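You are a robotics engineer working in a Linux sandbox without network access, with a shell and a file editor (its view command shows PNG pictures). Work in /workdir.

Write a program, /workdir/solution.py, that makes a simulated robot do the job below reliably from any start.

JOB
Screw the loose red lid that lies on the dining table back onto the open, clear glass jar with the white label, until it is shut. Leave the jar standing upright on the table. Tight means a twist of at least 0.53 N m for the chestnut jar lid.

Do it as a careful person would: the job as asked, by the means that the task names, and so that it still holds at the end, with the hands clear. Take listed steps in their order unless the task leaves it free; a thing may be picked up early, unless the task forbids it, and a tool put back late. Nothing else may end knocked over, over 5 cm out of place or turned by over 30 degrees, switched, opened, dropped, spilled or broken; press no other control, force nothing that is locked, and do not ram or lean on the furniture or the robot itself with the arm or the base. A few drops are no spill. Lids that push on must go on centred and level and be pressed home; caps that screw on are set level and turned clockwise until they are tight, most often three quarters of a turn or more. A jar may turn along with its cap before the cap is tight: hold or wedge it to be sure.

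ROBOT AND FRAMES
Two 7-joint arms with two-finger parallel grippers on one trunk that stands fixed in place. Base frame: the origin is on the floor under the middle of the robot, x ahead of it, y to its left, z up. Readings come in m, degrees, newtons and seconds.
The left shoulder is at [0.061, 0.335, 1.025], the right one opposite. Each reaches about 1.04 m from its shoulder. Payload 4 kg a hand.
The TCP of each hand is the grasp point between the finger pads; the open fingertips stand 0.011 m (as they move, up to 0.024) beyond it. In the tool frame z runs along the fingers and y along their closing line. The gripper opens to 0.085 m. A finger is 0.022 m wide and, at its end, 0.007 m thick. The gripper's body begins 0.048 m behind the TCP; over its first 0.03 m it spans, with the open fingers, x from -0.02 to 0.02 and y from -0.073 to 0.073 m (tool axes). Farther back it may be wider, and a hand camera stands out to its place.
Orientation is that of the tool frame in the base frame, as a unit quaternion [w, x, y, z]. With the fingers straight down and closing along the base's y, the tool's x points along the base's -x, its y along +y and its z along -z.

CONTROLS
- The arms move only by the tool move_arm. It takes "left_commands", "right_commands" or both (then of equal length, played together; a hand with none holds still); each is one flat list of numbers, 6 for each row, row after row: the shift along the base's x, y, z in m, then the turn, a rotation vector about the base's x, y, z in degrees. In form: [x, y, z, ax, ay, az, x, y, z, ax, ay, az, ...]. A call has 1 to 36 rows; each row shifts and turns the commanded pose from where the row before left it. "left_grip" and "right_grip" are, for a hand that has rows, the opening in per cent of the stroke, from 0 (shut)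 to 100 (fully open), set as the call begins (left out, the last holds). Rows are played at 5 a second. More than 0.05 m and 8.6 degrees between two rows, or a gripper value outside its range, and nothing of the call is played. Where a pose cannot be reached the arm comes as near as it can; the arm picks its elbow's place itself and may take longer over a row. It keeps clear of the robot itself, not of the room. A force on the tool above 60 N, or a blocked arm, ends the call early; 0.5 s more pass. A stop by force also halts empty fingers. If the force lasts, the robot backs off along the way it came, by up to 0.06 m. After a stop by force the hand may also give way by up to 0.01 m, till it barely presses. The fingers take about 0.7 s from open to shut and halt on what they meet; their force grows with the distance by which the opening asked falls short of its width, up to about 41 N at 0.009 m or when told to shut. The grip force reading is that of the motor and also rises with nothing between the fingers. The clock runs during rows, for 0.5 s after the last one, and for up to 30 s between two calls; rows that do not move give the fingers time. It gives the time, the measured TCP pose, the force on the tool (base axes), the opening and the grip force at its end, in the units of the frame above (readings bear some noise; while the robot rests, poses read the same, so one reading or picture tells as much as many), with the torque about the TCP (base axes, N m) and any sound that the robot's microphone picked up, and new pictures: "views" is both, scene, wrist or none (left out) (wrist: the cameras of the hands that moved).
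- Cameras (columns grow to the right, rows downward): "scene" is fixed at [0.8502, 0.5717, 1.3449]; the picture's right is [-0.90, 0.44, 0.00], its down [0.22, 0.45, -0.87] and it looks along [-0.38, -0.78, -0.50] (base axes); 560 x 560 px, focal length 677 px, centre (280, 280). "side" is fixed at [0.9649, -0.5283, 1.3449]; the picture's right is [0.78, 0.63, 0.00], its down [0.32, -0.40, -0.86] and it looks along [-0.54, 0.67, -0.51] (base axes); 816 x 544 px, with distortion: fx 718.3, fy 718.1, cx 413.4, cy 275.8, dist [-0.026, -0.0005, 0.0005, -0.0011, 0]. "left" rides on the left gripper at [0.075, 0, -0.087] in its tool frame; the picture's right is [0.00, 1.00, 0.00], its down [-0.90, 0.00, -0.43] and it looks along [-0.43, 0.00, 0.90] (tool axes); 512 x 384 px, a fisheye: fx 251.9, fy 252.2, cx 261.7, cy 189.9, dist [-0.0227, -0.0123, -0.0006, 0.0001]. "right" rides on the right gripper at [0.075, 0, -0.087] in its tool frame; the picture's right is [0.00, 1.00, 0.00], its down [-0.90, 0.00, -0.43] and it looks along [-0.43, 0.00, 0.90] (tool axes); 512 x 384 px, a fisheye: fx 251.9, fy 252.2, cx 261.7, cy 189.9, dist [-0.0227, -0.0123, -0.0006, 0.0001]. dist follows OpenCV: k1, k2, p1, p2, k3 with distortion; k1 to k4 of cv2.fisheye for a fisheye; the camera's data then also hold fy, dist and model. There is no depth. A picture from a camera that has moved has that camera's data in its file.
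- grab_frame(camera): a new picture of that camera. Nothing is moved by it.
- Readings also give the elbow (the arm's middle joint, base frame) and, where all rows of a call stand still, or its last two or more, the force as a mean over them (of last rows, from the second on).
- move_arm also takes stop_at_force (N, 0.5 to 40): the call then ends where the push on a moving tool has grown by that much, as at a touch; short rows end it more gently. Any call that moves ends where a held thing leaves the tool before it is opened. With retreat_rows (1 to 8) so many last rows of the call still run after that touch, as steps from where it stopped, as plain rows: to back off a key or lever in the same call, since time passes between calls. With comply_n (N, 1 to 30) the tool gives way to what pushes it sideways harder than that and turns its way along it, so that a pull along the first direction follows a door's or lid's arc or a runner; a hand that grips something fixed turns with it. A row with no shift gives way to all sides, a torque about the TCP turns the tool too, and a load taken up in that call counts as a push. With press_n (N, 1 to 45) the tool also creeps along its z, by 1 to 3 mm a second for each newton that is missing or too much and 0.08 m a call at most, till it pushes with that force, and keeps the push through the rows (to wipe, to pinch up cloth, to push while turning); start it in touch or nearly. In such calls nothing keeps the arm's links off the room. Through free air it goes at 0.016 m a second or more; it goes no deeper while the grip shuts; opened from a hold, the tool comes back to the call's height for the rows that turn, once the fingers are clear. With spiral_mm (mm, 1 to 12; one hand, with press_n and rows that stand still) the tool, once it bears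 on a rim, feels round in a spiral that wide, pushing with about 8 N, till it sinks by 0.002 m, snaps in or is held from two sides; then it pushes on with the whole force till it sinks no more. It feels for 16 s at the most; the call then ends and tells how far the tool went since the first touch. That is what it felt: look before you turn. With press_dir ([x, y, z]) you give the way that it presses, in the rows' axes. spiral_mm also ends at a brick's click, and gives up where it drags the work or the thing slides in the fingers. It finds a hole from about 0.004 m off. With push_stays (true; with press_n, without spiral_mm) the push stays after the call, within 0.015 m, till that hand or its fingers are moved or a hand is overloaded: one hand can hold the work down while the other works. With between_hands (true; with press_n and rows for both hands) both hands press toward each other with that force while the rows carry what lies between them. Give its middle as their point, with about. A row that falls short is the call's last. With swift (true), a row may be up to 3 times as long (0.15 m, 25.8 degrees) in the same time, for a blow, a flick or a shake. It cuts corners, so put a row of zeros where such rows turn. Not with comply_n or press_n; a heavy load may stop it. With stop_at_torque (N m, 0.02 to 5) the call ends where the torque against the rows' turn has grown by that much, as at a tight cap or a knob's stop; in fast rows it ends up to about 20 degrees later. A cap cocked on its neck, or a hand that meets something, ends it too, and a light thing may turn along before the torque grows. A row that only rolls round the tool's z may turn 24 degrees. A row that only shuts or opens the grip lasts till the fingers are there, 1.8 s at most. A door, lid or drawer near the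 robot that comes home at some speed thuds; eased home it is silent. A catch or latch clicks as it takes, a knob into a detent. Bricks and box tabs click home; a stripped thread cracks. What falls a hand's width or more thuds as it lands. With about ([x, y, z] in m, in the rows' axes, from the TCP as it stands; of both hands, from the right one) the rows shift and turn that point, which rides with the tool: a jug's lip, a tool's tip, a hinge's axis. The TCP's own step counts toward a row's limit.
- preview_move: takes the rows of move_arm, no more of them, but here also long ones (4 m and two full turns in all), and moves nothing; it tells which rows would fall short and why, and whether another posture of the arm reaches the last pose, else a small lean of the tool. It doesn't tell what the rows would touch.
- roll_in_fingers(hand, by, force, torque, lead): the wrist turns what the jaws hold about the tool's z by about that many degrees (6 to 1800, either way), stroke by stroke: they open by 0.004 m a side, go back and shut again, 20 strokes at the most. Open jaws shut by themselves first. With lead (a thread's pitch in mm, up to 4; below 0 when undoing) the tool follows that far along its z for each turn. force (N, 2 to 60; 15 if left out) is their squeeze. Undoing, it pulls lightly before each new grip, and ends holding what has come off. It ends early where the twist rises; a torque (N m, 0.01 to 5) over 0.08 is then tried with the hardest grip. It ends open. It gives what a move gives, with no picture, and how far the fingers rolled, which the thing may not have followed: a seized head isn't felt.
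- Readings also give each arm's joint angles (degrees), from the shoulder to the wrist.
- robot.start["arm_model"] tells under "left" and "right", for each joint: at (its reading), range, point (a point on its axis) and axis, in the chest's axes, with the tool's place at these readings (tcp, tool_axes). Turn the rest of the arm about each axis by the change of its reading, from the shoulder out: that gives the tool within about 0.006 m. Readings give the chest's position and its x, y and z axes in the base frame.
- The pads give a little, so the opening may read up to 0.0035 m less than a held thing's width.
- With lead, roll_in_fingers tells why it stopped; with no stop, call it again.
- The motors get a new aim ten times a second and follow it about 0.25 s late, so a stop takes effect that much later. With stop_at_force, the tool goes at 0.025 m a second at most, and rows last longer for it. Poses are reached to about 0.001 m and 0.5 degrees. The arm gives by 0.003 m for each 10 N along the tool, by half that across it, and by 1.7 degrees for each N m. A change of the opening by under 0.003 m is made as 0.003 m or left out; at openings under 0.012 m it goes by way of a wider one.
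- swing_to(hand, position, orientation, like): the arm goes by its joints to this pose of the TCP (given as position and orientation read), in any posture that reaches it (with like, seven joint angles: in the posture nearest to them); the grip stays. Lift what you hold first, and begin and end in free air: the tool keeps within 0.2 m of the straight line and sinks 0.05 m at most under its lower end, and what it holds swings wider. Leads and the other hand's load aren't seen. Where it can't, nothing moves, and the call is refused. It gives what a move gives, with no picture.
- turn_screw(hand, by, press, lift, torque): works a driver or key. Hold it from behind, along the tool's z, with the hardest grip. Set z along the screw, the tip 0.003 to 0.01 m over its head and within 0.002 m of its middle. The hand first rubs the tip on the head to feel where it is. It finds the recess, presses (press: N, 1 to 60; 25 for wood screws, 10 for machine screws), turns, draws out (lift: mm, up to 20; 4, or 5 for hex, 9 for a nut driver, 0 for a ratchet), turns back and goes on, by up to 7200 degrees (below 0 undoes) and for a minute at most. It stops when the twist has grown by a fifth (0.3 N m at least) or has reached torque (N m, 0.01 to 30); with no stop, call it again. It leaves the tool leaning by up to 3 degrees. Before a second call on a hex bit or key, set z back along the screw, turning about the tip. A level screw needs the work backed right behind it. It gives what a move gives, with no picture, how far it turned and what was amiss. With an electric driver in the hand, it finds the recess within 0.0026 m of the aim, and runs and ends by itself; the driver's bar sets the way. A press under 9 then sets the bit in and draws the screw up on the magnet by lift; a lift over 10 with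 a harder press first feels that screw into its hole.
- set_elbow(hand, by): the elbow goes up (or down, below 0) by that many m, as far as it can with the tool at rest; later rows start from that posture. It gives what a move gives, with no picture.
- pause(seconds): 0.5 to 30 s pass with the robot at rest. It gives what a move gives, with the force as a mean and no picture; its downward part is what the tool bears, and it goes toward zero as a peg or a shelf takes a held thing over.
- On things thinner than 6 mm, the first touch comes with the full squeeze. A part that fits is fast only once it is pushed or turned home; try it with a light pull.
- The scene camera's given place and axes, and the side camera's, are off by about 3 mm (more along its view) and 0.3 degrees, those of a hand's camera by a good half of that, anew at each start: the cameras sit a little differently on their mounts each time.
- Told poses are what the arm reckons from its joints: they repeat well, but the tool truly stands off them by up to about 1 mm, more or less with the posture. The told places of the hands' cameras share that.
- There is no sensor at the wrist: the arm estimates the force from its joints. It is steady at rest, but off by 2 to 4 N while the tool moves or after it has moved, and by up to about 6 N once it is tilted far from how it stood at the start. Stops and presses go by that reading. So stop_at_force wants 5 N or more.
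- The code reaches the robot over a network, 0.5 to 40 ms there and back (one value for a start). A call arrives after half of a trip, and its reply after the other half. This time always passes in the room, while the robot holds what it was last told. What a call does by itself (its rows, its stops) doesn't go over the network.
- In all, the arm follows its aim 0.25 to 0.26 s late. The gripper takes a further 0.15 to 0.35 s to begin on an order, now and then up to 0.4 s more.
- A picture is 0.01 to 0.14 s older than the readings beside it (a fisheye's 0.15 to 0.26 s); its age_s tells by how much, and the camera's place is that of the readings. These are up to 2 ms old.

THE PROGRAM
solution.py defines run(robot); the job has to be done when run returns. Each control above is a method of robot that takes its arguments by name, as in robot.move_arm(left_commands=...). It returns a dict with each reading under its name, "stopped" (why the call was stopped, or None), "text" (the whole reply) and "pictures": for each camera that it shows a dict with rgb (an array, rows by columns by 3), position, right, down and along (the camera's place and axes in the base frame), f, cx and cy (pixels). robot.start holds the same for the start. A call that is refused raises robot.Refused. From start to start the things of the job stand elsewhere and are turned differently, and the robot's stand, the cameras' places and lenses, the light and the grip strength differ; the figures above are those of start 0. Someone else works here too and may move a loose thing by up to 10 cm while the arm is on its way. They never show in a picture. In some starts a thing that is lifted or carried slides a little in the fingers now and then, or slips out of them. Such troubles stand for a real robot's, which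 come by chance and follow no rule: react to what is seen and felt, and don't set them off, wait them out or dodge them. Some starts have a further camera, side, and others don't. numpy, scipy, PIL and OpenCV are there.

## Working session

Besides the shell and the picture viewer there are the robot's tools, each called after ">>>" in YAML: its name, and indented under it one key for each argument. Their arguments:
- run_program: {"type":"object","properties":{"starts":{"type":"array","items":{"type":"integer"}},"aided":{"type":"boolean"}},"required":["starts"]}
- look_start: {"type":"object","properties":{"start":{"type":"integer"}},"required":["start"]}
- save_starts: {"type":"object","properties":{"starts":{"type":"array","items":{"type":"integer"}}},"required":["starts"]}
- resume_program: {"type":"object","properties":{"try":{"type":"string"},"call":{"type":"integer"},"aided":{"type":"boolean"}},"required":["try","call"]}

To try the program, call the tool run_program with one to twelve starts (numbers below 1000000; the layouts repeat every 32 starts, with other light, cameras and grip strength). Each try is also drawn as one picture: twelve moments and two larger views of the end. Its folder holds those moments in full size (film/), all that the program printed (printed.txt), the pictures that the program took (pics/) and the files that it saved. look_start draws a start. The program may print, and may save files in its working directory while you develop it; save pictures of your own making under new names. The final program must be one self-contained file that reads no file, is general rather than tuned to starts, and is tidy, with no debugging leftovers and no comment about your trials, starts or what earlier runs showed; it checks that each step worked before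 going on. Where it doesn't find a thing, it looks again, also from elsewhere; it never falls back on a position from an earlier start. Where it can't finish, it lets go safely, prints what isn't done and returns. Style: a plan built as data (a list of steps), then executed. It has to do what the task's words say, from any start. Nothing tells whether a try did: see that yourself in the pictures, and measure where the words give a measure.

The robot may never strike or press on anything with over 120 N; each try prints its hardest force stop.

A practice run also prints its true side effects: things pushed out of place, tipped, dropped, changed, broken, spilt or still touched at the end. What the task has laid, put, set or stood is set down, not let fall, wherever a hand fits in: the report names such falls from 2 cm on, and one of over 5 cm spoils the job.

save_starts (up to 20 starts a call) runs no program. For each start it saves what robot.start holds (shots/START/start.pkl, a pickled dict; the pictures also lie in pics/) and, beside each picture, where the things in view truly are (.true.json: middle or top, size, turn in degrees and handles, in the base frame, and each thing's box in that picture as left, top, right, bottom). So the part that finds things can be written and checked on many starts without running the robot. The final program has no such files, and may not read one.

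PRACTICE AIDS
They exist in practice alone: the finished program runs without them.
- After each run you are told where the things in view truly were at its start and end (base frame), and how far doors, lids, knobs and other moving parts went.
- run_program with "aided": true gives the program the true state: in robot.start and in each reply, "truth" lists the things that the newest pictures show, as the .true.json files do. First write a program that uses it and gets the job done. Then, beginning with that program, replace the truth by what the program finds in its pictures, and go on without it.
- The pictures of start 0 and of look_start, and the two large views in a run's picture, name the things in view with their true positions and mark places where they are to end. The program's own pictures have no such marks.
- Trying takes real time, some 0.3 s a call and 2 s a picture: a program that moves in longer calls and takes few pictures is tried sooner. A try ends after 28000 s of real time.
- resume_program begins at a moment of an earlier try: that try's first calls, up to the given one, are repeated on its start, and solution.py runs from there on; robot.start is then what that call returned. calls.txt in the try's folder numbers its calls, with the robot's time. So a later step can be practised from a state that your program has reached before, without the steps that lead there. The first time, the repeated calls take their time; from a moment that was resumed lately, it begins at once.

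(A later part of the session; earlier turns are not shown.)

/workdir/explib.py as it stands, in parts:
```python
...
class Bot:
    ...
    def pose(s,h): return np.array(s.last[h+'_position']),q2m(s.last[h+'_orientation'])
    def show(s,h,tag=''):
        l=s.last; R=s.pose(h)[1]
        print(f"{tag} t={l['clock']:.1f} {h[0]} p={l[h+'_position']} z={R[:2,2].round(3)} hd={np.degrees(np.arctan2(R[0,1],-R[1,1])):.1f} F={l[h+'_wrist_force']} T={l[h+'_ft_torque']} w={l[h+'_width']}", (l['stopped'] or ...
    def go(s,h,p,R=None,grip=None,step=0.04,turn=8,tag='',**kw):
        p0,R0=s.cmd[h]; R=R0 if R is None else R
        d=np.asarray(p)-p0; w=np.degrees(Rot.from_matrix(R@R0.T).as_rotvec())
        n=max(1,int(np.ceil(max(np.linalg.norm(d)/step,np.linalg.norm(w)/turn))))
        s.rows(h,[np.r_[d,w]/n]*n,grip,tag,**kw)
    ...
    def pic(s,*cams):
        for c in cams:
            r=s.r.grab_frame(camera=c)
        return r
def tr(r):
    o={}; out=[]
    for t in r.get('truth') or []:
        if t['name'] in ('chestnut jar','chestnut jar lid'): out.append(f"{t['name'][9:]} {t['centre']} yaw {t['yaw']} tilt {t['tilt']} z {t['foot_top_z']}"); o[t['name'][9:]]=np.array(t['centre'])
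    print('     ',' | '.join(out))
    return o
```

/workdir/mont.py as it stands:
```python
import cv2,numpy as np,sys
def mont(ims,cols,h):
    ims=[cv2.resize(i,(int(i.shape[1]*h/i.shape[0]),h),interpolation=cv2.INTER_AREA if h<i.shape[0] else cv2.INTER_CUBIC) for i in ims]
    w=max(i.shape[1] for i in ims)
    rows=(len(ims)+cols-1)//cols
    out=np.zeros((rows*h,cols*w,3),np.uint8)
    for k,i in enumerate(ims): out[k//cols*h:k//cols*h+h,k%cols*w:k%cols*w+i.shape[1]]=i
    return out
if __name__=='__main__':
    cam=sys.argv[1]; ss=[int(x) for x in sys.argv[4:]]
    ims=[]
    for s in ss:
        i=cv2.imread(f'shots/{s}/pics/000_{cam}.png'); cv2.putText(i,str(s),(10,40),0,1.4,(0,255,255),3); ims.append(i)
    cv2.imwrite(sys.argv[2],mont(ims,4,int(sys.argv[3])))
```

>>> resume_program:
  try: "007_start0"
  call: 61
  aided: true

```text
start 0: the program ran to its end; ended at 131 s after 52 calls; force stops 0; side effects: nut jar was pushed out of place; nut jar is still touched; nut jar/cap is still touched; picture: runs/008_start0/film.png
truly, at the start (base frame, m): chestnut jar middle [0.765, -0.018, 0.8], turned -121.0 degrees; chestnut jar lid middle [0.707, 0.071, 0.757], turned -45.0 degrees
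truly, at the end (base frame, m): chestnut jar middle [0.664, 0.103, 0.8], turned -116.0 degrees; chestnut jar lid middle [0.664, 0.103, 0.846], turned 114.0 degrees; cartridge lock lever middle [0.852, 0.253, 0.808], slid to 0.0 (shut 0.0, open 0.024); table stove knob middle [0.902, 0.209, 0.798], turned to 0.0 degrees (shut 0.0, open 140.0); side dish middle [0.969, 0.078, 0.762], turned -45.0 degrees; table gas stove middle [0.919, 0.396, 0.806], turned -45.0 degrees; noodle pot middle [0.886, 0.429, 0.902], turned -45.0 degrees; cartridge cover middle [1.013, 0.319, 0.842], turned to -0.0 degrees (shut 0.0, open 110.0); tea cup middle [1.071, 0.173, 0.781], turned -45.0 degrees; gas cartridge middle [1.022, 0.328, 0.799], turned -45.0 degrees; brass bowl middle [1.096, -0.007, 0.778], turned -45.0 degrees
truly, parts that move: cartridge lock lever slides from 0 (shut) to 24 (open) mm: 0 at the start, 0 to 0 on the way, 0 at the end; table stove knob turns from 0 (shut) to 140 (open) degrees: 0 at the start, 0 to 0 on the way, 0 at the end; cartridge cover turns from 0 (shut) to 110 (open) degrees: -0 at the start, -0 to -0 on the way, -0 at the end
 67.1 L 68.1 R 44.0 TL 0.67 TR -0.21 Fz -1.2 w 0.0703 0.0668 (-112.0, 133.0, [0.839, 0.853]) [] 
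cmd 65.1 L 66.2 R 43.9 TL 0.54 TR -0.32 Fz 0.6 w 0.0703 0.0668 None [] 
cmd 63.1 L 64.4 R 43.8 TL 0.59 TR -0.33 Fz -1.4 w 0.0703 0.0668 (-112.0, 130.0, [0.839, 0.853]) [] 
cmd 61.1 L 62.4 R 43.6 TL 0.76 TR -0.43 Fz -0.9 w 0.0703 0.0668 None [] 
cmd 59.1 L 60.4 R 43.5 TL 0.69 TR -0.48 Fz -0.2 w 0.0703 0.0668 (-113.0, 126.0, [0.839, 0.853]) [] 
cmd 57.1 L 58.7 R 43.4 TL 0.88 TR -0.56 Fz -0.3 w 0.0703 0.0668 None [] 
cmd 55.1 L 56.5 R 43.4 TL 0.85 TR -0.58 Fz -1.3 w 0.0703 0.0668 (-113.0, 122.0, [0.839, 0.853]) [] 
cmd 53.1 L 54.7 R 43.4 TL 0.86 TR -0.54 Fz -0.5 w 0.0703 0.0668 None [] 
cmd 51.1 L 52.6 R 43.4 TL 0.93 TR -0.6 Fz -1.8 w 0.0703 0.0668 (-113.0, 118.0, [0.839, 0.853]) [] 
cmd 49.1 L 51.3 R 42.8 TL 1.37 TR -0.9 Fz -1.3 w 0.0703 0.0665 None [] 
cmd 47.1 L 49.9 R 42.2 TL 1.68 TR -1.3 Fz -1.4 w 0.0703 0.0665 (-115.0, 115.0, [0.839, 0.853]) [] 
cmd 45.1 L 47.8 R 42.0 TL 1.76 TR -1.37 Fz -1.8 w 0.0703 0.0665 None [] 
cmd 43.1 L 45.6 R 42.2 TL 1.65 TR -1.29 Fz -1.2 w 0.07 0.0665 (-115.0, 115.0, [0.839, 0.853]) [] 
cmd 41.1 L 43.2 R 42.6 TL 1.4 TR -1.1 Fz -0.9 w 0.0696 0.0665 None [] 
cmd 39.1 L 41.0 R 43.0 TL 1.01 TR -0.79 Fz -0.9 w 0.0693 0.0665 (-115.0, 116.0, [0.839, 0.853]) [] 
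cmd 37.1 L 39.9 R 42.3 TL 1.61 TR -1.32 Fz -0.2 w 0.0693 0.0665 None [] 
cmd 35.1 L 37.8 R 42.2 TL 1.72 TR -1.28 Fz 1.6 w 0.0689 0.0665 (-116.0, 115.0, [0.839, 0.853]) [] 
cmd 33.1 L 36.4 R 41.6 TL 2.04 TR -1.65 Fz -0.3 w 0.0689 0.0665 None [] 
cmd 31.1 L 34.9 R 41.2 TL 2.23 TR -1.93 Fz -0.1 w 0.0689 0.0665 (-117.0, 113.0, [0.839, 0.853]) [] 
cmd 29.1 L 33.2 R 40.8 TL 2.57 TR -2.14 Fz -0.8 w 0.0693 0.0668 None [] 
cmd 27.1 L 31.1 R 41.2 TL 2.23 TR -1.92 Fz -0.8 w 0.0696 0.0668 (-118.0, 112.0, [0.839, 0.854]) [] 
cmd 25.1 L 28.5 R 41.4 TL 2.0 TR -1.73 Fz -0.6 w 0.07 0.0668 None [] 
cmd 23.1 L 25.8 R 42.0 TL 1.63 TR -1.41 Fz -1.6 w 0.0703 0.0668 (-117.0, 113.0, [0.839, 0.853]) [] 
cmd 21.1 L 23.9 R 42.4 TL 1.28 TR -1.13 Fz -1.0 w 0.0703 0.0668 None [] 
cmd 19.1 L 21.4 R 42.5 TL 1.29 TR -1.04 Fz -1.4 w 0.0703 0.0668 (-116.0, 114.0, [0.839, 0.853]) [] 
cmd 17.1 L 19.2 R 42.6 TL 1.31 TR -0.89 Fz -1.2 w 0.07 0.0668 None [] 
cmd 15.1 L 16.3 R 43.2 TL 0.61 TR -0.6 Fz 0.3 w 0.0696 0.0668 (-116.0, 115.0, [0.839, 0.853]) [] 
cmd 13.1 L 14.3 R 43.4 TL 0.89 TR -0.66 Fz 1.2 w 0.0693 0.0668 None [] 
cmd 11.1 L 13.4 R 42.8 TL 1.22 TR -1.0 Fz 2.0 w 0.0693 0.0668 (-116.0, 114.0, [0.839, 0.853]) []
```

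```bash
cd /workdir; head -7 runs/008_start0/printed.txt; cat > exp.py <<'E'
def run(robot):
    b=Bot(robot)
    tr(b.pic('right'))
    for k in range(3):
        b.last=robot.roll_in_fingers(hand='left',by=720,force=30,torque=0.8,lead=4)
        print([l for l in b.last['text'].split('\n') if not l.startswith(('right','left_','chest'))], [k for k in b.last if not k.startswith(('right','left_','chest'))]); b.show('left'); b.show('right')
        tr(b.pic('right'))
E
cat lib.py explib.py exp.py > solution.py
```

```text
      jar [0.664, 0.104, 0.8] yaw -111.0 tilt 0 z [0.75, 0.85] | jar lid [0.664, 0.104, 0.847] yaw 150.0 tilt 0 z [0.84, 0.854]
cmd 81.6 L 81.6 R 45.0 TL 0.05 TR 0.28 Fz 0.5 w 0.0703 0.0668 None [] 
cmd 78.1 L 78.4 R 44.7 TL 0.22 TR 0.08 Fz 1.2 w 0.0703 0.0668 (-111.0, 143.0, [0.839, 0.853]) [] 
cmd 74.6 L 74.9 R 44.4 TL 0.29 TR 0.0 Fz -0.8 w 0.0703 0.0668 None [] 
cmd 71.1 L 71.6 R 44.2 TL 0.43 TR -0.12 Fz -1.6 w 0.0703 0.0668 (-112.0, 137.0, [0.839, 0.853]) [] 
cmd 69.1 L 70.0 R 44.1 TL 0.53 TR -0.14 Fz -1.4 w 0.0703 0.0668 None [] 
cmd 67.1 L 68.1 R 44.0 TL 0.67 TR -0.21 Fz -1.2 w 0.0703 0.0668 (-112.0, 133.0, [0.839, 0.853]) [] 
```

>>> resume_program:
  try: "006_start0"
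  call: 38
  aided: true

```text
start 0: the program ran to its end; ended at 115 s after 7 calls; force stops 0; side effects: nut jar was pushed out of place; nut jar is still touched; picture: runs/009_start0/film.png
truly, at the start (base frame, m): chestnut jar middle [0.765, -0.018, 0.8], turned -121.0 degrees; chestnut jar lid middle [0.707, 0.071, 0.757], turned -45.0 degrees
truly, at the end (base frame, m): chestnut jar middle [0.664, 0.104, 0.8], turned -113.0 degrees; chestnut jar lid middle [0.664, 0.104, 0.846], turned 118.0 degrees; cartridge lock lever middle [0.852, 0.253, 0.808], slid to 0.0 (shut 0.0, open 0.024); table stove knob middle [0.902, 0.209, 0.798], turned to 0.0 degrees (shut 0.0, open 140.0); side dish middle [0.969, 0.078, 0.762], turned -45.0 degrees; table gas stove middle [0.919, 0.396, 0.806], turned -45.0 degrees; noodle pot middle [0.886, 0.429, 0.902], turned -45.0 degrees; cartridge cover middle [1.013, 0.319, 0.842], turned to -0.0 degrees (shut 0.0, open 110.0); tea cup middle [1.071, 0.173, 0.781], turned -45.0 degrees; brass bowl middle [1.096, -0.007, 0.778], turned -45.0 degrees
truly, parts that move: cartridge lock lever slides from 0 (shut) to 24 (open) mm: 0 at the start, 0 to 0 on the way, 0 at the end; table stove knob turns from 0 (shut) to 140 (open) degrees: 0 at the start, 0 to 0 on the way, 0 at the end; cartridge cover turns from 0 (shut) to 110 (open) degrees: -0 at the start, -0 to -0 on the way, -0 at the end
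      jar [0.664, 0.103, 0.8] yaw -111.0 tilt 0 z [0.75, 0.85] | jar lid [0.664, 0.103, 0.849] yaw 30.0 tilt 0 z [0.842, 0.856]
['clock: 89.2', 'fingers rolled: 252.0', 'strokes: 4', 'stopped: the twist at the wrist rose to the torque asked for'] ['stopped', 'text', 'clock', 'fingers rolled', 'strokes', 'truth', 'pictures']
 t=89.2 l p=[0.6641, 0.1028, 0.8596] z=[-0.    -0.006] hd=-40.2 F=[-1.0, 0.3, -0.7] T=[-0.05, -0.29, -0.06] w=0.0851 the twist at the wrist rose to the torque asked for 
 t=89.2 r p=[0.6595, 0.0997, 0.7952] z=[0.697 0.696] hd=45.0 F=[2.1, -1.9, -1.6] T=[-0.15, -0.43, 0.21] w=0.0668 the twist at the wrist rose to the torque asked for 
      jar [0.664, 0.104, 0.8] yaw -111.0 tilt 0 z [0.75, 0.85] | jar lid [0.664, 0.104, 0.846] yaw 122.0 tilt 0 z [0.839, 0.853]
['clock: 102.2', 'fingers rolled: 1.0', 'strokes: 2', 'stopped: the twist at the wrist rose to the torque asked for'] ['stopped', 'text', 'clock', 'fingers rolled', 'strokes', 'truth', 'pictures']
 t=102.2 l p=[0.6647, 0.1032, 0.8609] z=[ 0.008 -0.007] hd=-44.2 F=[-0.2, -0.4, -1.2] T=[0.05, -0.19, -0.14] w=0.0847 the twist at the wrist rose to the torque asked for 
 t=102.2 r p=[0.6596, 0.0998, 0.7952] z=[0.696 0.697] hd=45.0 F=[1.8, -1.0, -2.0] T=[-0.14, -0.47, 0.16] w=0.0665 the twist at the wrist rose to the torque asked for 
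      jar [0.664, 0.104, 0.8] yaw -113.0 tilt 0 z [0.75, 0.85] | jar lid [0.664, 0.104, 0.846] yaw 118.0 tilt 0 z [0.839, 0.853]
['clock: 115.3', 'fingers rolled: 1.0', 'strokes: 2', 'stopped: the twist at the wrist rose to the torque asked for'] ['stopped', 'text', 'clock', 'fingers rolled', 'strokes', 'truth', 'pictures']
 t=115.3 l p=[0.6648, 0.1028, 0.8609] z=[ 0.004 -0.011] hd=-46.5 F=[-1.6, 0.6, -1.1] T=[-0.04, -0.28, -0.02] w=0.0851 the twist at the wrist rose to the torque asked for 
 t=115.3 r p=[0.6595, 0.0998, 0.7952] z=[0.696 0.697] hd=45.0 F=[1.6, -0.6, -1.7] T=[-0.21, -0.31, 0.08] w=0.0665 the twist at the wrist rose to the torque asked for 
      jar [0.664, 0.104, 0.8] yaw -113.0 tilt 0 z [0.75, 0.85] | jar lid [0.664, 0.104, 0.846] yaw 118.0 tilt 0 z [0.839, 0.853]
```

```bash
cd /workdir; mkdir -p src
cat > src/a_head.py <<'E'
"""Screws the loose red lid back onto the open glass jar.

One hand holds the jar from the side, the other turns the lid from above. Where the turning hand
cannot reach the jar, the jar is carried to a clear spot on the table and afterwards put back.
"""
from dataclasses import dataclass, field

import cv2
import numpy as np
from scipy import ndimage
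from scipy.optimize import minimize
from scipy.spatial.transform import Rotation

HANDS = ("left", "right")
UP = np.array([0.0, 0.0, 1.0])

# The things (m, degrees); heights on the jar count from its foot.
LID_RADIUS, LID_HEIGHT = 0.035, 0.0143
JAR_RADIUS, JAR_HEIGHT, RIM_RADIUS = 0.036, 0.100, 0.030
LABEL_LOW, LABEL_HIGH, LABEL_HALF_ARC = 0.033, 0.050, 55.0
TABLE_HEIGHTS = (0.62, 0.88)


E
cat > src/b_geom.py <<'E'
# ---------------------------------------------------------------- geometry

def unit(v):
    v = np.asarray(v, float)
    return v / np.maximum(np.linalg.norm(v, axis=-1, keepdims=True), 1e-12)


def wrap(degrees):
    return (degrees + 180.0) % 360.0 - 180.0


def bearing(v):
    return float(np.degrees(np.arctan2(v[1], v[0])))


def toward(degrees):
    """Level unit vectors for bearings."""
    a = np.radians(degrees)
    return np.stack([np.cos(a), np.sin(a), np.zeros_like(a)], -1)


def at_height(p, z):
    return np.array([p[0], p[1], z], float)


def apart(a, b):
    """Distance between two places, seen from above."""
    return float(np.hypot(a[0] - b[0], a[1] - b[1]))


def turn_by(rotvec_degrees):
    return Rotation.from_rotvec(rotvec_degrees, degrees=True).as_matrix()


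def turn_between(a, b):
    """Rotation vector (degrees) that takes the axes a to the axes b."""
    return Rotation.from_matrix(b @ a.T).as_rotvec(degrees=True)


def tool_axes(heading, pitch):
    """Fingers along the heading and pitched down, closing line level, camera on the upper side."""
    z = toward(heading) * np.cos(np.radians(pitch)) - UP * np.sin(np.radians(pitch))
    y = toward(heading - 90.0)
    return np.column_stack([np.cross(y, z), y, z])


def ring(centre, radius, axis=UP, count=72):
    u = unit(np.cross(axis, [0.0, 1.0, 0.0] if abs(axis[1]) < 0.9 else [1.0, 0.0, 0.0]))
    a = np.linspace(0, 2 * np.pi, count, endpoint=False)[:, None]
    return centre + radius * (np.cos(a) * u + np.sin(a) * np.cross(axis, u))


class ArmModel:
    """Forward and inverse kinematics of one arm, from the model that the robot tells."""

    def __init__(self, start, hand):
        model = start["arm_model"][hand]
        chest, origin = np.array(start["chest axes"]).T, np.array(start["chest position"])
        self.at, self.range = np.array(model["at"]), np.array(model["range"])
        self.points = np.array(model["point"]) @ chest.T + origin
        self.axes = unit(np.array(model["axis"]) @ chest.T)
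        self.tcp = chest @ model["tcp"] + origin
        self.tool = chest @ np.array(model["tool_axes"]).T
        self.shoulder = self.points[1]

    def forward(self, joints):
        """TCP, tool axes, and a point on and the direction of each joint's axis."""
        turn, shift, points, axes = np.eye(3), np.zeros(3), [], []
        for p, a, angle in zip(self.points, self.axes, np.radians(np.asarray(joints) - self.at)):
            points.append(turn @ p + shift)
            axes.append(turn @ a)
            step = cv2.Rodrigues(a * angle)[0]
            shift, turn = turn @ (p - step @ p) + shift, turn @ step
        return turn @ self.tcp + shift, turn @ self.tool, np.array(points), np.array(axes)

    def solve(self, position, axes):
        """Joint angles with the elbow up that reach the pose well inside their ranges, or None."""
        wrist = position - np.linalg.norm(self.tcp - self.points[5]) * axes[:, 2]
        out = bearing(wrist - self.shoulder)
        pitch = np.degrees(np.arcsin(np.clip(-axes[2, 2], -1, 1)))
        joints = np.array([out * self.axes[0, 2], 50.0, 0.0, 85.0, 0.0, pitch - 45.0, 0.0])
        tool = self.forward(joints)
        joints[6] = np.clip(turn_between(tool[1], axes) @ tool[3][6], -150, 150)
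        low, high = self.range[:, 0] + 6, self.range[:, 1] - 6
        low[3] = 22.0
        for _ in range(40):
            tcp, now, points, lines = self.forward(joints)
            miss = np.r_[position - tcp, 0.3 * np.radians(turn_between(now, axes))]
            if np.linalg.norm(miss) < 5e-4:
                return joints
            jacobian = np.vstack([np.cross(lines, tcp - points).T, 0.3 * lines.T]) * [1, 1, 0.4, 1, 1, 1, 1]
            step = np.degrees(jacobian.T @ np.linalg.solve(jacobian @ jacobian.T + 1e-4 * np.eye(6), miss))
            step[2] *= 0.4
            joints = np.clip(joints + step * min(1.0, 20.0 / np.abs(step).max()), low, high)
        return None


def hand_balls(position, axes, width):
    """The gripper and its camera as balls: rows of x, y, z and radius."""
    out, reach = width / 2 + 0.004, 0.024 - 0.013 * (width / 0.085) ** 3
    balls = [(0, 0, -0.075, 0.036), (0, 0, -0.11, 0.047), (0, 0, -0.15, 0.047),
             (0.080, 0, -0.100, 0.022), (0.055, 0, -0.115, 0.022)]
    for side in (-1, 1):
        balls += [(x, side * out, reach - z, 0.008) for x in (-0.005, 0.005) for z in (0.006, 0.018, 0.030)]
        balls += [(0, side * (out + 0.008), reach - 0.044, 0.016), (0, side * (out + 0.010), -0.050, 0.020),
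                  (0, side * 0.050, -0.072, 0.022), (0, side * 0.028, -0.062, 0.020)]
    balls = np.array(balls, float)
    return np.column_stack([position + balls[:, :3] @ axes.T, balls[:, 3]])


def arm_balls(model, joints):
    """The links of an arm as balls."""
    tcp, axes, points, _ = model.forward(joints)
    chain = np.vstack([points, tcp - 0.15 * axes[:, 2]])
    centres = np.vstack([np.linspace(a, b, 6) for a, b in zip(chain, chain[1:])])
    return np.column_stack([centres, np.full(len(centres), 0.052)])


E
cat > src/c_view.py <<'E'
# ---------------------------------------------------------------- pictures

def sample(image, pixels):
    """Bilinear values of an image at pixels of any shape (..., 2)."""
    flat = pixels.reshape(-1, 2).astype(np.float32)
    grid = np.resize(flat, (-(-len(flat) // 1024), 1024, 2))
    values = cv2.remap(image, grid, None, cv2.INTER_LINEAR, borderValue=0)
    return values.reshape(-1, *image.shape[2:])[:len(flat)].reshape(*pixels.shape[:-1], *image.shape[2:])


class View:
    """A picture with its camera, and with what the robot hides of it masked out."""

    def __init__(self, name, picture, balls):
        self.name = name
        self.position = np.array(picture["position"], float)
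        self.axes = unit(np.array([picture["right"], picture["down"], picture["along"]]))
        self.focal = np.array([picture["f"], picture.get("fy", picture["f"])], float)
        self.middle = np.array([picture["cx"], picture["cy"]], float)
        self.lens = np.array(picture.get("dist", np.zeros(5)), float)
        self.fisheye = picture.get("model") == "fisheye"
        self.rgb = cv2.GaussianBlur(np.asarray(picture["rgb"], np.float32), (0, 0), 0.7)
        r, g, b = np.moveaxis(self.rgb, 2, 0)
        self.red = (r - g - 0.6 * np.abs(g - b)) / (r + 60)
        self.light = np.log((r + 2 * g + b) / 4 + 20)
        self.open = self._unhidden(balls)

    def project(self, points):
        x, y, z = np.moveaxis((np.asarray(points) - self.position) @ self.axes.T, -1, 0)
        k = self.lens
        if self.fisheye:
            r = np.hypot(x, y) + 1e-9
            a = np.arctan2(r, z)
            a2 = np.minimum(a * a, 2.5)
            scale = a * (1 + a2 * (k[0] + a2 * (k[1] + a2 * (k[2] + a2 * k[3])))) / r
            u, v = x * scale, y * scale
        else:
            z = np.maximum(z, 1e-3)
            u, v = x / z, y / z
            r2 = np.minimum(u * u + v * v, 1.5)
            scale = 1 + r2 * (k[0] + r2 * (k[1] + r2 * k[4]))
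            u, v = (u * scale + 2 * k[2] * u * v + k[3] * (r2 + 2 * u * u),
                    v * scale + 2 * k[3] * u * v + k[2] * (r2 + 2 * v * v))
        return np.stack([u, v], -1) * self.focal + self.middle

    def rays(self, pixels):
        flat = ((np.asarray(pixels, float) - self.middle) / self.focal).reshape(-1, 1, 2)
        undistort = cv2.fisheye.undistortPoints if self.fisheye else cv2.undistortPoints
        flat = undistort(flat, np.eye(3), self.lens).reshape(-1, 2)
        return unit(np.column_stack([flat, np.ones(len(flat))]) @ self.axes)

    def shows(self, pixels):
        return sample(self.open, pixels) > 0.99

    def _unhidden(self, balls):
        rows, columns = self.red.shape
        mask = np.ones((rows, columns), np.float32)
        if self.fisheye:
            v, u = np.mgrid[:rows, :columns]
            mask[np.hypot(u - self.middle[0], v - self.middle[1]) > 1.0 * self.focal[0]] = 0
        for *centre, radius in balls:
            sight = np.array(centre) - self.position
            distance = np.linalg.norm(sight)
            if distance > 1.1 * radius and sight @ self.axes[2] > (0.1 if self.fisheye else 0.6) * distance:
                outline = ring(centre, radius / np.sqrt(1 - (radius / distance) ** 2), sight / distance, 16)
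                cv2.fillPoly(mask, [np.clip(self.project(outline), -4000, 4000).astype(np.int32)], 0)
        mask[[0, -1], :] = mask[:, [0, -1]] = 0
        return mask


E
cat > dev.py <<'E'
import glob,json,pickle,os
exec(''.join(open(f).read() for f in sorted(glob.glob('/workdir/src/[a-f]_*.py'))))
np.set_printoptions(precision=4,suppress=True,linewidth=200)
from mont import mont
def load(s): return pickle.load(open(f'/workdir/shots/{s}/start.pkl','rb'))
def truth(s):
    th={}
    for f in glob.glob(f'/workdir/shots/{s}/pics/*.true.json'):
        for t in json.load(open(f))['things']: th[t['name']]=t
    return th
def balls_of(start,rd):
    out=[]
    for h in HANDS:
        q=rd[h+'_orientation']
        out+=[arm_balls(ArmModel(start,h),rd[h+'_joint angles']),hand_balls(np.array(rd[h+'_position']),Rotation.from_quat(q,scalar_first=True).as_matrix(),rd[h+'_width'])]
    return np.vstack(out)
def start_views(s):
    d=load(s); b=balls_of(d,d)
    return [View(n,p,b) for n,p in d['pictures'].items()]
def bgr(v,g=0.8): return np.ascontiguousarray((255*(v.rgb[...,::-1]/255.)**g).astype(np.uint8))
E
python3 - <<'E'
from dev import *
ims=[]
for s in (28,3):
  for v in start_views(s):
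    i=bgr(v); i[v.open<0.5]=i[v.open<0.5]*0.6+np.array([90,0,0]); i[v.red>0.33]=(0,255,0); ims.append(i)
cv2.imwrite('view/a.png',mont(ims,4,330))
import time
for h in HANDS:
    m=ArmModel(load(0),h); t=time.time()
    for p,hd,pi in (((0.765,-0.018,0.797),25,10),((0.66,0.1,0.87),45,90),((0.492,-0.528,0.797),45,10),((0.492,-0.528,0.797),-60,10),((0.492,-0.528,0.87),-60,90),((0.742,0.036,0.77),-25,80)):
        print(h,p,hd,pi,m.solve(np.array(p),tool_axes(hd,pi)))
    print(time.time()-t)
E
```

```text
left (0.765, -0.018, 0.797) 25 10 [ 50.9116  83.5223   7.7453  51.4961 -91.9983 -66.9495  45.7562]
left (0.66, 0.1, 0.87) 45 90 [ 20.8976  54.2514   0.1174  52.5863  -0.0994  73.1527 -65.7972]
left (0.492, -0.528, 0.797) 45 10 None
left (0.492, -0.528, 0.797) -60 10 [ 65.1626  85.548    1.4267  45.5448  -9.1242 -31.2626   5.5379]
left (0.492, -0.528, 0.87) -60 90 None
left (0.742, 0.036, 0.77) -25 80 [23.1017 68.6372  0.1056 40.5331 -0.496  60.8298  2.1357]
0.019924402236938477
right (0.765, -0.018, 0.797) 25 10 [ 22.9174  71.542   -0.1039  96.1408   2.1668 -67.6865  -0.365 ]
right (0.66, 0.1, 0.87) 45 90 None
right (0.492, -0.528, 0.797) 45 10 [-67.169   72.0575  -7.0365  95.772  113.3875 -78.3272 -14.1306]
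right (0.492, -0.528, 0.797) -60 10 [ 16.3564  73.7146   3.7952 128.2058 -71.2309 -82.894  -22.2372]
right (0.492, -0.528, 0.87) -60 90 [-24.8492  33.2184  -0.1215  95.6629   0.0877  51.1212 -35.3081]
right (0.742, 0.036, 0.77) -25 80 None
0.01864933967590332
```

View /workdir/view/a.png

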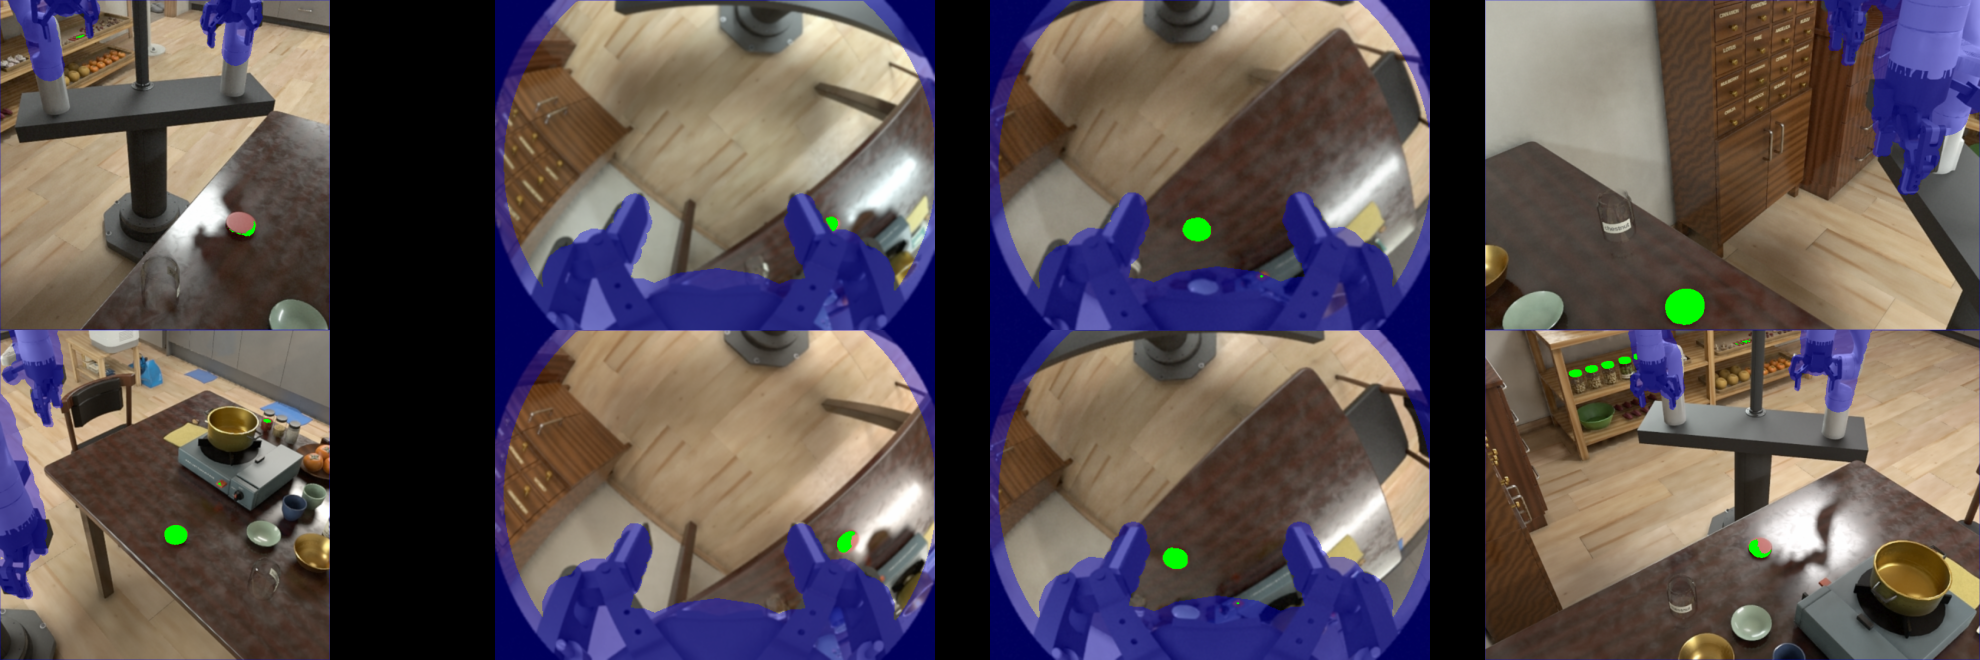

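```bash
cd /workdir; cat > src/d_lid.py <<'E'
# ---------------------------------------------------------------- finding the lid

def lid_edges(centre, axis):
    """The lid's upper and lower edge."""
    return np.vstack([ring(centre + side * (LID_HEIGHT / 2 - 0.0005) * axis, LID_RADIUS, axis) for side in (1, -1)])


def lid_outline(view, centre, axis):
    """Which edge points form the outline in a view, with their pixels and outward normals."""
    pixels = view.project(lid_edges(centre, axis))
    hull = cv2.convexHull(pixels.astype(np.float32), returnPoints=False).ravel()
    pixels = pixels[hull]
    along = unit(np.roll(pixels, -1, 0) - pixels) + unit(pixels - np.roll(pixels, 1, 0))
    normals = unit(along[:, ::-1] * [1, -1])
    return hull, pixels, normals * np.sign(np.sum(normals * (pixels - pixels.mean(0))))


def fit_lid(views, pose, guess, reaches=(8, 4, 2.5, 2.5)):
    """Fits the lid's outline to the edge of the red; pose(parameters) gives its centre and axis.

    Returns the parameters and the share of the visible outline that then lies on such an edge.
    """
    guess, share = np.array(guess, float), 0.0
    for reach in reaches:
        rows, misses, weights, visible = [], [], [], 0
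        nudged = [lid_edges(*pose(guess + 1e-4 * e)) for e in np.eye(len(guess))]
        for view in views:
            hull, pixels, normals = lid_outline(view, *pose(guess))
            offsets = np.arange(-reach - 1, reach + 1.1, 0.25)
            lines = pixels[:, None] + offsets[:, None] * normals[:, None]
            colour = sample(view.rgb, lines)
            red = colour[..., 0] - colour[..., 1]
            drop = red[:, :-8] - red[:, 8:]
            best = drop.argmax(1)
            strength = drop.max(1)
            peak = np.clip(drop - 0.7 * strength[:, None], 1e-9, None) * (np.abs(np.arange(drop.shape[1]) - best[:, None]) < 8)
            miss = peak @ offsets[4:-4] / peak.sum(1)
            clear = view.shows(pixels + miss[:, None] * normals)
            visible += clear.sum()
            good = clear & (strength > 10) & (red[np.arange(len(best)), best] > 28)
            rows.append(np.column_stack([np.sum((view.project(n[hull]) - pixels) * normals, 1) / 1e-4 for n in nudged])[good])
            misses.append(miss[good])
            weights.append(np.minimum(strength[good], 40) / 40)
        rows, misses, weights = np.vstack(rows), np.concatenate(misses), np.concatenate(weights)
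        if len(misses) < 20:
            return guess, 0.0
        step = np.zeros(len(guess))
        for scale in (reach, reach / 2, reach / 3, reach / 3):
            w = weights / (1 + ((misses - rows @ step) / scale) ** 2) ** 2
            step = np.linalg.solve(rows.T @ (rows * w[:, None]) + 10.0 * np.eye(len(guess)), rows.T @ (w * misses))
        guess += step
        share = np.sum(np.abs(misses - rows @ step) < 1.8) / max(visible, 40)
    return guess, share


def redness(views, centre):
    """How many views' worth of red a lid lying there would cover, less what would contradict it."""
    total = 0.0
    for view in views:
        inside = view.project(np.vstack([ring(centre, r * LID_RADIUS, count=16) for r in (0.3, 0.6, 0.85)]))
        around = view.project(ring(centre, 1.7 * LID_RADIUS, count=48))
        red = [np.mean((sample(view.red, p) > 0.27) & view.shows(p)) for p in (inside, around)]
        total += 1.5 * red[0] - red[1] - 0.5 * view.shows(inside).mean()
    return total


def find_lid(views, table=None):
    """The centre of the lid as it lies flat, or None. Without a table height, that is found too."""
    guesses = []
    for view in views:
        mask = cv2.morphologyEx(((view.red > 0.3) * view.open).astype(np.uint8), cv2.MORPH_OPEN, np.ones((3, 3)))
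        count, _, stats, middles = cv2.connectedComponentsWithStats(mask)
        for k in np.argsort(-stats[1:, cv2.CC_STAT_AREA])[:6] + 1:
            ray = view.rays([middles[k]])[0]
            heights = np.arange(*TABLE_HEIGHTS, 0.01) if table is None else [table + LID_HEIGHT / 2]
            if stats[k, cv2.CC_STAT_AREA] > 40 and ray[2] < -0.1:
                places = [view.position + ray * (z - view.position[2]) / ray[2] for z in heights]
                guesses.append(max(((redness(views, p), p) for p in places), key=lambda g: g[0]))
    for _, place in sorted(guesses, key=lambda g: -g[0])[:4]:
        if table is None:
            centre, share = fit_lid(views, lambda p: (p, UP), place, (12, 8, 4, 2.5))
        else:
            centre, share = fit_lid(views, lambda p: (at_height(p, place[2]), UP), place[:2], (16, 8, 4, 2.5))
            centre = at_height(centre, place[2])
        if share > 0.5 and redness(views, centre) > 0.6:
            return centre
    return None


E
python3 - <<'E'
from dev import *
import time
for s in range(32):
    vs=start_views(s); t=time.time(); c=find_lid(vs); t=time.time()-t
    c2=find_lid([v for v in vs if v.name!='side'])
    tr=truth(s).get('chestnut jar lid')
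    print(s,c,round(redness(vs,c),2),round(fit_lid(vs,lambda p:(p,UP),c)[1],2),None if tr is None else (1000*(c-tr['centre'])).round(1),'| noside',None if c2 is None else (1000*(c2-c)).round(1),round(t,2))
E
```

```text
0 [0.7098 0.0729 0.7551] 2.88 0.86 [ 2.8  1.9 -1.9] | noside [-0.6 -2.5 -2.8] 0.19
1 [0.708  0.0684 0.76  ] 2.0 0.89 None | noside [ 0.5 -3.1 -6. ] 0.13
2 [0.7372 0.0333 0.7611] 2.1 0.76 [-4.8 -2.7  4.1] | noside [-0.5  1.2  1.7] 0.23
3 [0.7412 0.105  0.7554] 3.94 0.8 None | noside [-0.7 -0.3  0.8] 0.34
4 [0.6657 0.1039 0.759 ] 3.12 0.66 [-6.3 -2.1  2. ] | noside [-0.2 -0.2  0.2] 0.23
5 [0.7067 0.0695 0.7521] 3.12 0.77 None | noside [-1.1 -2.1  1.9] 0.26
6 [0.7416 0.037  0.7613] 2.88 0.7 None | noside [ 1.5  9.  -1.7] 0.13
7 [0.7424 0.0351 0.7562] 3.15 0.78 None | noside [ 2.3  0.7 -2.7] 0.23
8 [0.6696 0.0356 0.761 ] 3.96 0.87 [-2.4 -0.4  4. ] | noside [-0.4 -2.9 -1.4] 0.28
9 [0.7049 0.0704 0.7569] 3.75 0.87 [-2.1 -0.6 -0.1] | noside [-0.2 -0.6 -0.8] 0.4
10 [0.6672 0.1039 0.7585] 3.91 0.79 None | noside [ 0.9 -0.3 -0.7] 0.4
11 [ 0.5005 -0.4002  0.7564] 4.0 0.71 [ 0.5 -0.2 -0.6] | noside [ 2.7 -3.6 -5.4] 0.38
12 [0.7075 0.0707 0.7538] 1.72 0.77 [ 0.5 -0.3 -3.2] | noside [ 0.1 -0.  -0.4] 0.28
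13 [ 0.7086 -0.0009  0.7589] 3.69 0.79 None | noside [-2.8  0.3  3. ] 0.14
14 [0.67   0.105  0.7574] 3.69 0.73 [-2.  -1.   0.4] | noside [-0.1 -0.3 -0.8] 0.19
15 [0.7471 0.1063 0.7645] 2.7 0.7 [5.1 0.3 7.5] | noside [-7.   2.  -7.9] 0.35
16 [0.7381 0.1061 0.7566] 2.29 0.82 [-3.9  0.1 -0.4] | noside [ 2.9 -1.6 -2.6] 0.14
17 [0.74   0.0347 0.7561] 3.0 0.75 None | noside [ 5.6  1.9 -0.9] 0.16
18 [0.6693 0.0356 0.7548] 2.94 0.72 [-2.7  0.6 -2.2] | noside [ 0.9 -2.5 -2.9] 0.32
19 [0.7415 0.1059 0.754 ] 3.69 0.77 None | noside [-2.2 -0.5  2. ] 0.23
20 [0.6371 0.212  0.761 ] 3.16 0.81 [1.1 0.  4. ] | noside [-2.5 -3.5 -1.1] 0.23
21 [0.7379 0.105  0.7587] 3.03 0.7 [-4.1 -1.   1.7] | noside [ 5.9 -2.  -4.7] 0.13
22 [0.7414 0.1014 0.758 ] 3.0 0.8 None | noside [-0.5 -1.3 -2.5] 0.23
23 [0.7755 0.0679 0.7537] 2.94 0.94 None | noside [ 2.2 -1.8 -0.9] 0.29
24 [0.6707 0.0349 0.7578] 4.0 0.91 [-1.3 -1.1  0.8] | noside [ 0.6  0.2 -0.6] 0.29
25 [0.7389 0.0349 0.7566] 3.26 0.75 [-3.1 -1.1 -0.4] | noside [-0.1 -0.5 -0.7] 0.23
26 [0.6692 0.0365 0.7587] 3.81 0.76 [-2.8  0.5  1.7] | noside [ 6.8 -2.8 -7.5] 0.27
27 [0.6734 0.1043 0.7566] 3.61 0.97 [ 1.4 -1.7 -0.4] | noside [-0.3  0.4  0.7] 0.29
28 [0.7412 0.1021 0.7551] 2.85 0.76 [-0.8 -3.9 -1.9] | noside [ 2.4  3.2 -5. ] 0.16
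29 [0.7045 0.0689 0.7545] 2.81 0.86 [-2.5 -2.1 -2.5] | noside [-0.7 -0.9 -1. ] 0.22
30 [0.5493 0.0508 0.7595] 3.91 0.75 [-0.7  0.8  2.5] | noside [-1.8  1.   3.8] 0.2
31 [0.7061 0.068  0.7564] 3.0 0.88 None | noside [-0.8 -0.3 -1. ] 0.26
```

```bash
cd /workdir; cat >> dev.py <<'E'
def pic(run,name):
    f=glob.glob(f'/workdir/runs/{run}_*/pics/{name}*.png')[0]
    p=json.load(open(f[:-4]+'.json')); p['rgb']=cv2.imread(f)[...,::-1].copy(); return p
def draw(im,v,pts,col=(0,255,0),k=1):
    for u in v.project(pts).reshape(-1,2): cv2.circle(im,(int((u[0]+0.5)*k*4-2),int((u[1]+0.5)*k*4-2)),3,col,-1,cv2.LINE_AA,2)
E
python3 - <<'E'
from dev import *
ims=[]
c=np.array([0.765,-0.018,0.75])
a=np.arange(-30,150,0.35); z=np.arange(0.07,0.01,-0.00025)
for n in ('005','007','027','029'):
    v=View('x',pic('003',n),[])
    P=c+0.0362*toward(a)[None]+z[:,None,None]*UP
    im=np.ascontiguousarray(sample(v.rgb,v.project(P))[...,::-1].astype(np.uint8))
    for zz in np.arange(0.02,0.061,0.01): cv2.line(im,(0,int((0.07-zz)/0.00025)),(15,int((0.07-zz)/0.00025)),(0,255,0)); cv2.putText(im,str(round(zz,2)),(16,int((0.07-zz)/0.00025)+4),0,0.4,(0,255,0))
    for aa in range(0,150,30): cv2.line(im,(int((aa+30)/0.35),0),(int((aa+30)/0.35),15),(0,255,0)); cv2.putText(im,str(aa),(int((aa+30)/0.35),28),0,0.4,(0,255,0))
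    ims.append(im)
top=mont(ims,2,280)
ims=[]
for r,n,c in (('003','003',c),('003','043',np.array([0.641,0.13,0.75])),('004','025',np.array([0.644,0.134,0.75]))):
    v=View('x',pic(r,n),[]); u=v.project(c+[0,0,0.07]); w=int(252*0.075/np.linalg.norm(c+[0,0,0.07]-v.position))
    k=400/(2*w); im=cv2.resize(bgr(v,0.7),None,fx=k,fy=k,interpolation=cv2.INTER_CUBIC)
    draw(im,v,ring(c+[0,0,0.1],0.030,count=16),k=k); draw(im,v,ring(c+[0,0,0.078],0.036,count=16),(255,255,0),k=k); draw(im,v,ring(c+[0,0,0.003],0.034,count=16),(0,255,255),k=k)
    ims.append(cv2.getRectSubPix(im,(400,400),tuple(u*k)))
bot=mont(ims,3,400)
out=np.zeros((960,1200,3),np.uint8); out[:560,:top.shape[1]]=top[:,:1200]; out[560:]=bot
cv2.imwrite('view/a.png',out)
E
```

```text
(no output)
```

View /workdir/view/a.png

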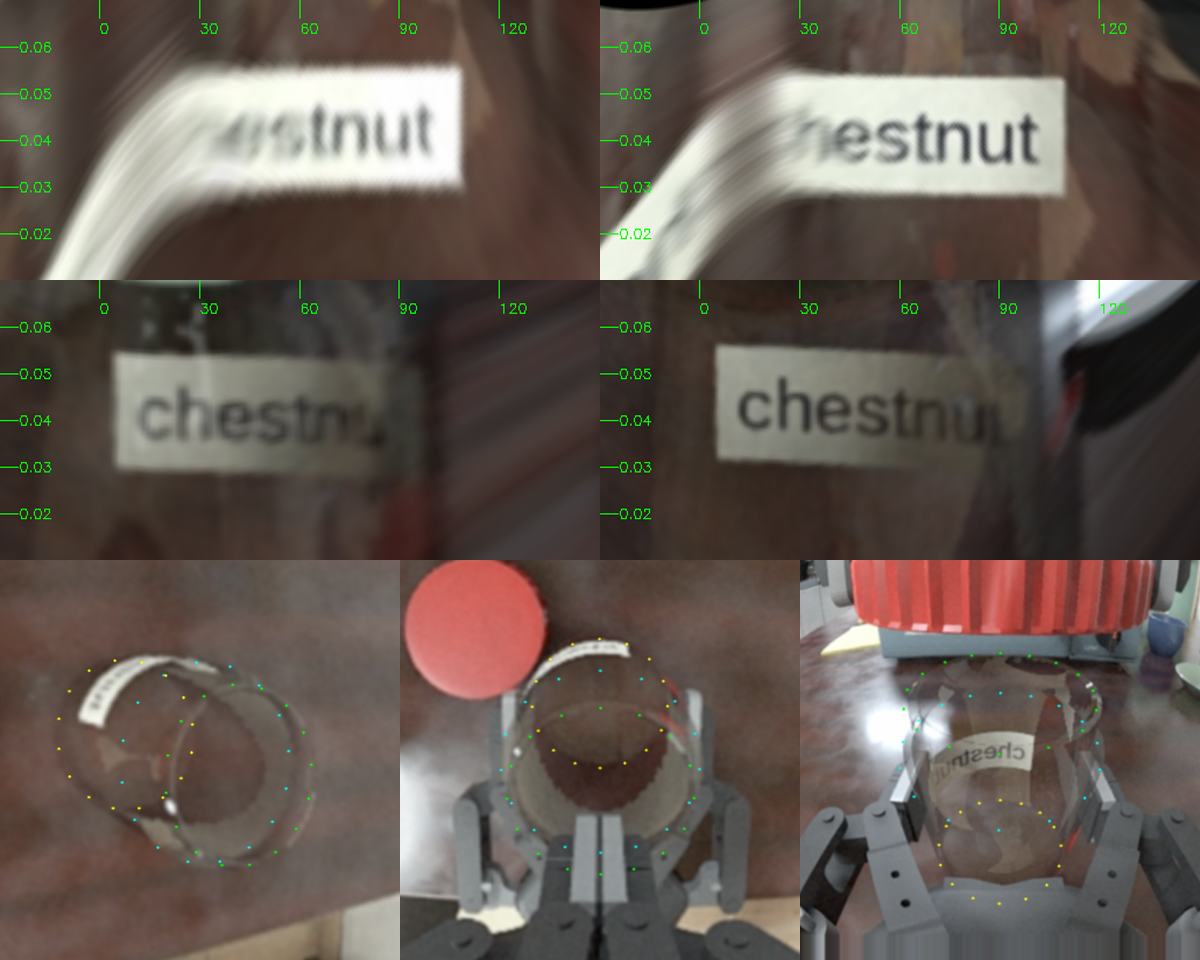

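```bash
cd /workdir; sed -i 's/^JAR_RADIUS, JAR_HEIGHT, RIM_RADIUS = .*/JAR_RADIUS, JAR_HEIGHT, RIM_RADIUS = 0.036, 0.100, 0.0305/; s/^LABEL_LOW, LABEL_HIGH, LABEL_HALF_ARC = .*/LABEL_LOW, LABEL_HIGH, LABEL_HALF_ARC = 0.0295, 0.0545, 51.5/' src/a_head.py
cat > exp.py <<'E'
import pickle
def q2m(q): return Rotation.from_quat(q,scalar_first=True).as_matrix()
def m2q(R): return [float(x) for x in Rotation.from_matrix(R).as_quat(scalar_first=True)]
Rot=Rotation
def run(robot):
    b=Bot(robot); M={h:ArmModel(robot.start,h) for h in HANDS}; data=[]
    def balls():
        return np.vstack([x for h in HANDS for x in (arm_balls(M[h],b.last[h+'_joint angles']),hand_balls(*b.pose(h),b.last[h+'_width']))])
    state={t['name']:t for t in robot.start['truth']}
    def shot(tag,*cams):
        for c in cams:
            r=robot.grab_frame(camera=c); state.update({t['name']:t for t in r['truth']})
            data.append(dict(tag=tag,cam=c,pic=r['pictures'][c],balls=balls(),truth=dict(state)))
    for c,p in robot.start['pictures'].items(): data.append(dict(tag='start',cam=c,pic=p,balls=balls(),truth=dict(state)))
    lid=find_lid([View(c,p,balls()) for c,p in robot.start['pictures'].items()]); table=0.75
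    def viewpose(h,aim,back,up,pitch,dh=0):
        hd=bearing(aim-M[h].shoulder)+dh; R=tool_axes(hd,pitch)
        cam=at_height(aim,table+up)-back*toward(hd)
        return cam-R@[0.075,0,-0.087],R
    def swing(h,p,R):
        q=M[h].solve(p,R)
        try: b.swing(h,p,R,q); return True
        except robot.Refused as e: print('REFUSED',h,p,q,e)
    swing('right',*viewpose('right',lid+[0.05,-0.25,0],0.22,0.36,50)); b.last=robot.pause(seconds=0.5); shot('s1','right')
    swing('left',*viewpose('left',lid+[0.0,0.0,0],0.22,0.36,50)); b.last=robot.pause(seconds=0.5); shot('s1','left')
    fixed=[c for c in robot.start['pictures'] if c not in HANDS]
    shot('s1',*fixed)
    jar=np.array(state['chestnut jar']['centre']); hd=bearing(jar-M['right'].shoulder)
    if apart(jar,M['right'].shoulder)<0.62: hd=45
    g=at_height(jar,table+0.047)
    for tag,back,pitch,up in (('c1',0.20,40,0),('c2',0.14,25,0.01),('c3',0.08,15,0.02)):
        R=tool_axes(hd,pitch); b.go('right',g-back*R[:,2]+up*UP,R); shot(tag,'right')
        j=np.array(state['chestnut jar']['centre'])
        if apart(j,jar)>0.005: print('MOVED',j-jar); jar=j; g=at_height(jar,table+0.047)
        if tag=='c1': shot(tag,'left',*fixed)
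    R=tool_axes(hd,40); b.go('right',g-0.22*R[:,2],R)
    for tag,back,up in (('l1',0.05,0.16),('l2',0.02,0.12)):
        for pitch in (90,80,70,60,50):
            R=tool_axes(bearing(lid-M['left'].shoulder),pitch); p=lid-back*toward(bearing(lid-M['left'].shoulder))+up*UP
            if M['left'].solve(p,R) is not None: b.go('left',p,R); shot(tag,'left'); break
    pickle.dump(data,open('data.pkl','wb'))
E
cat src/[a-d]_*.py explib.py exp.py > solution.py
```

```text
(no output)
```

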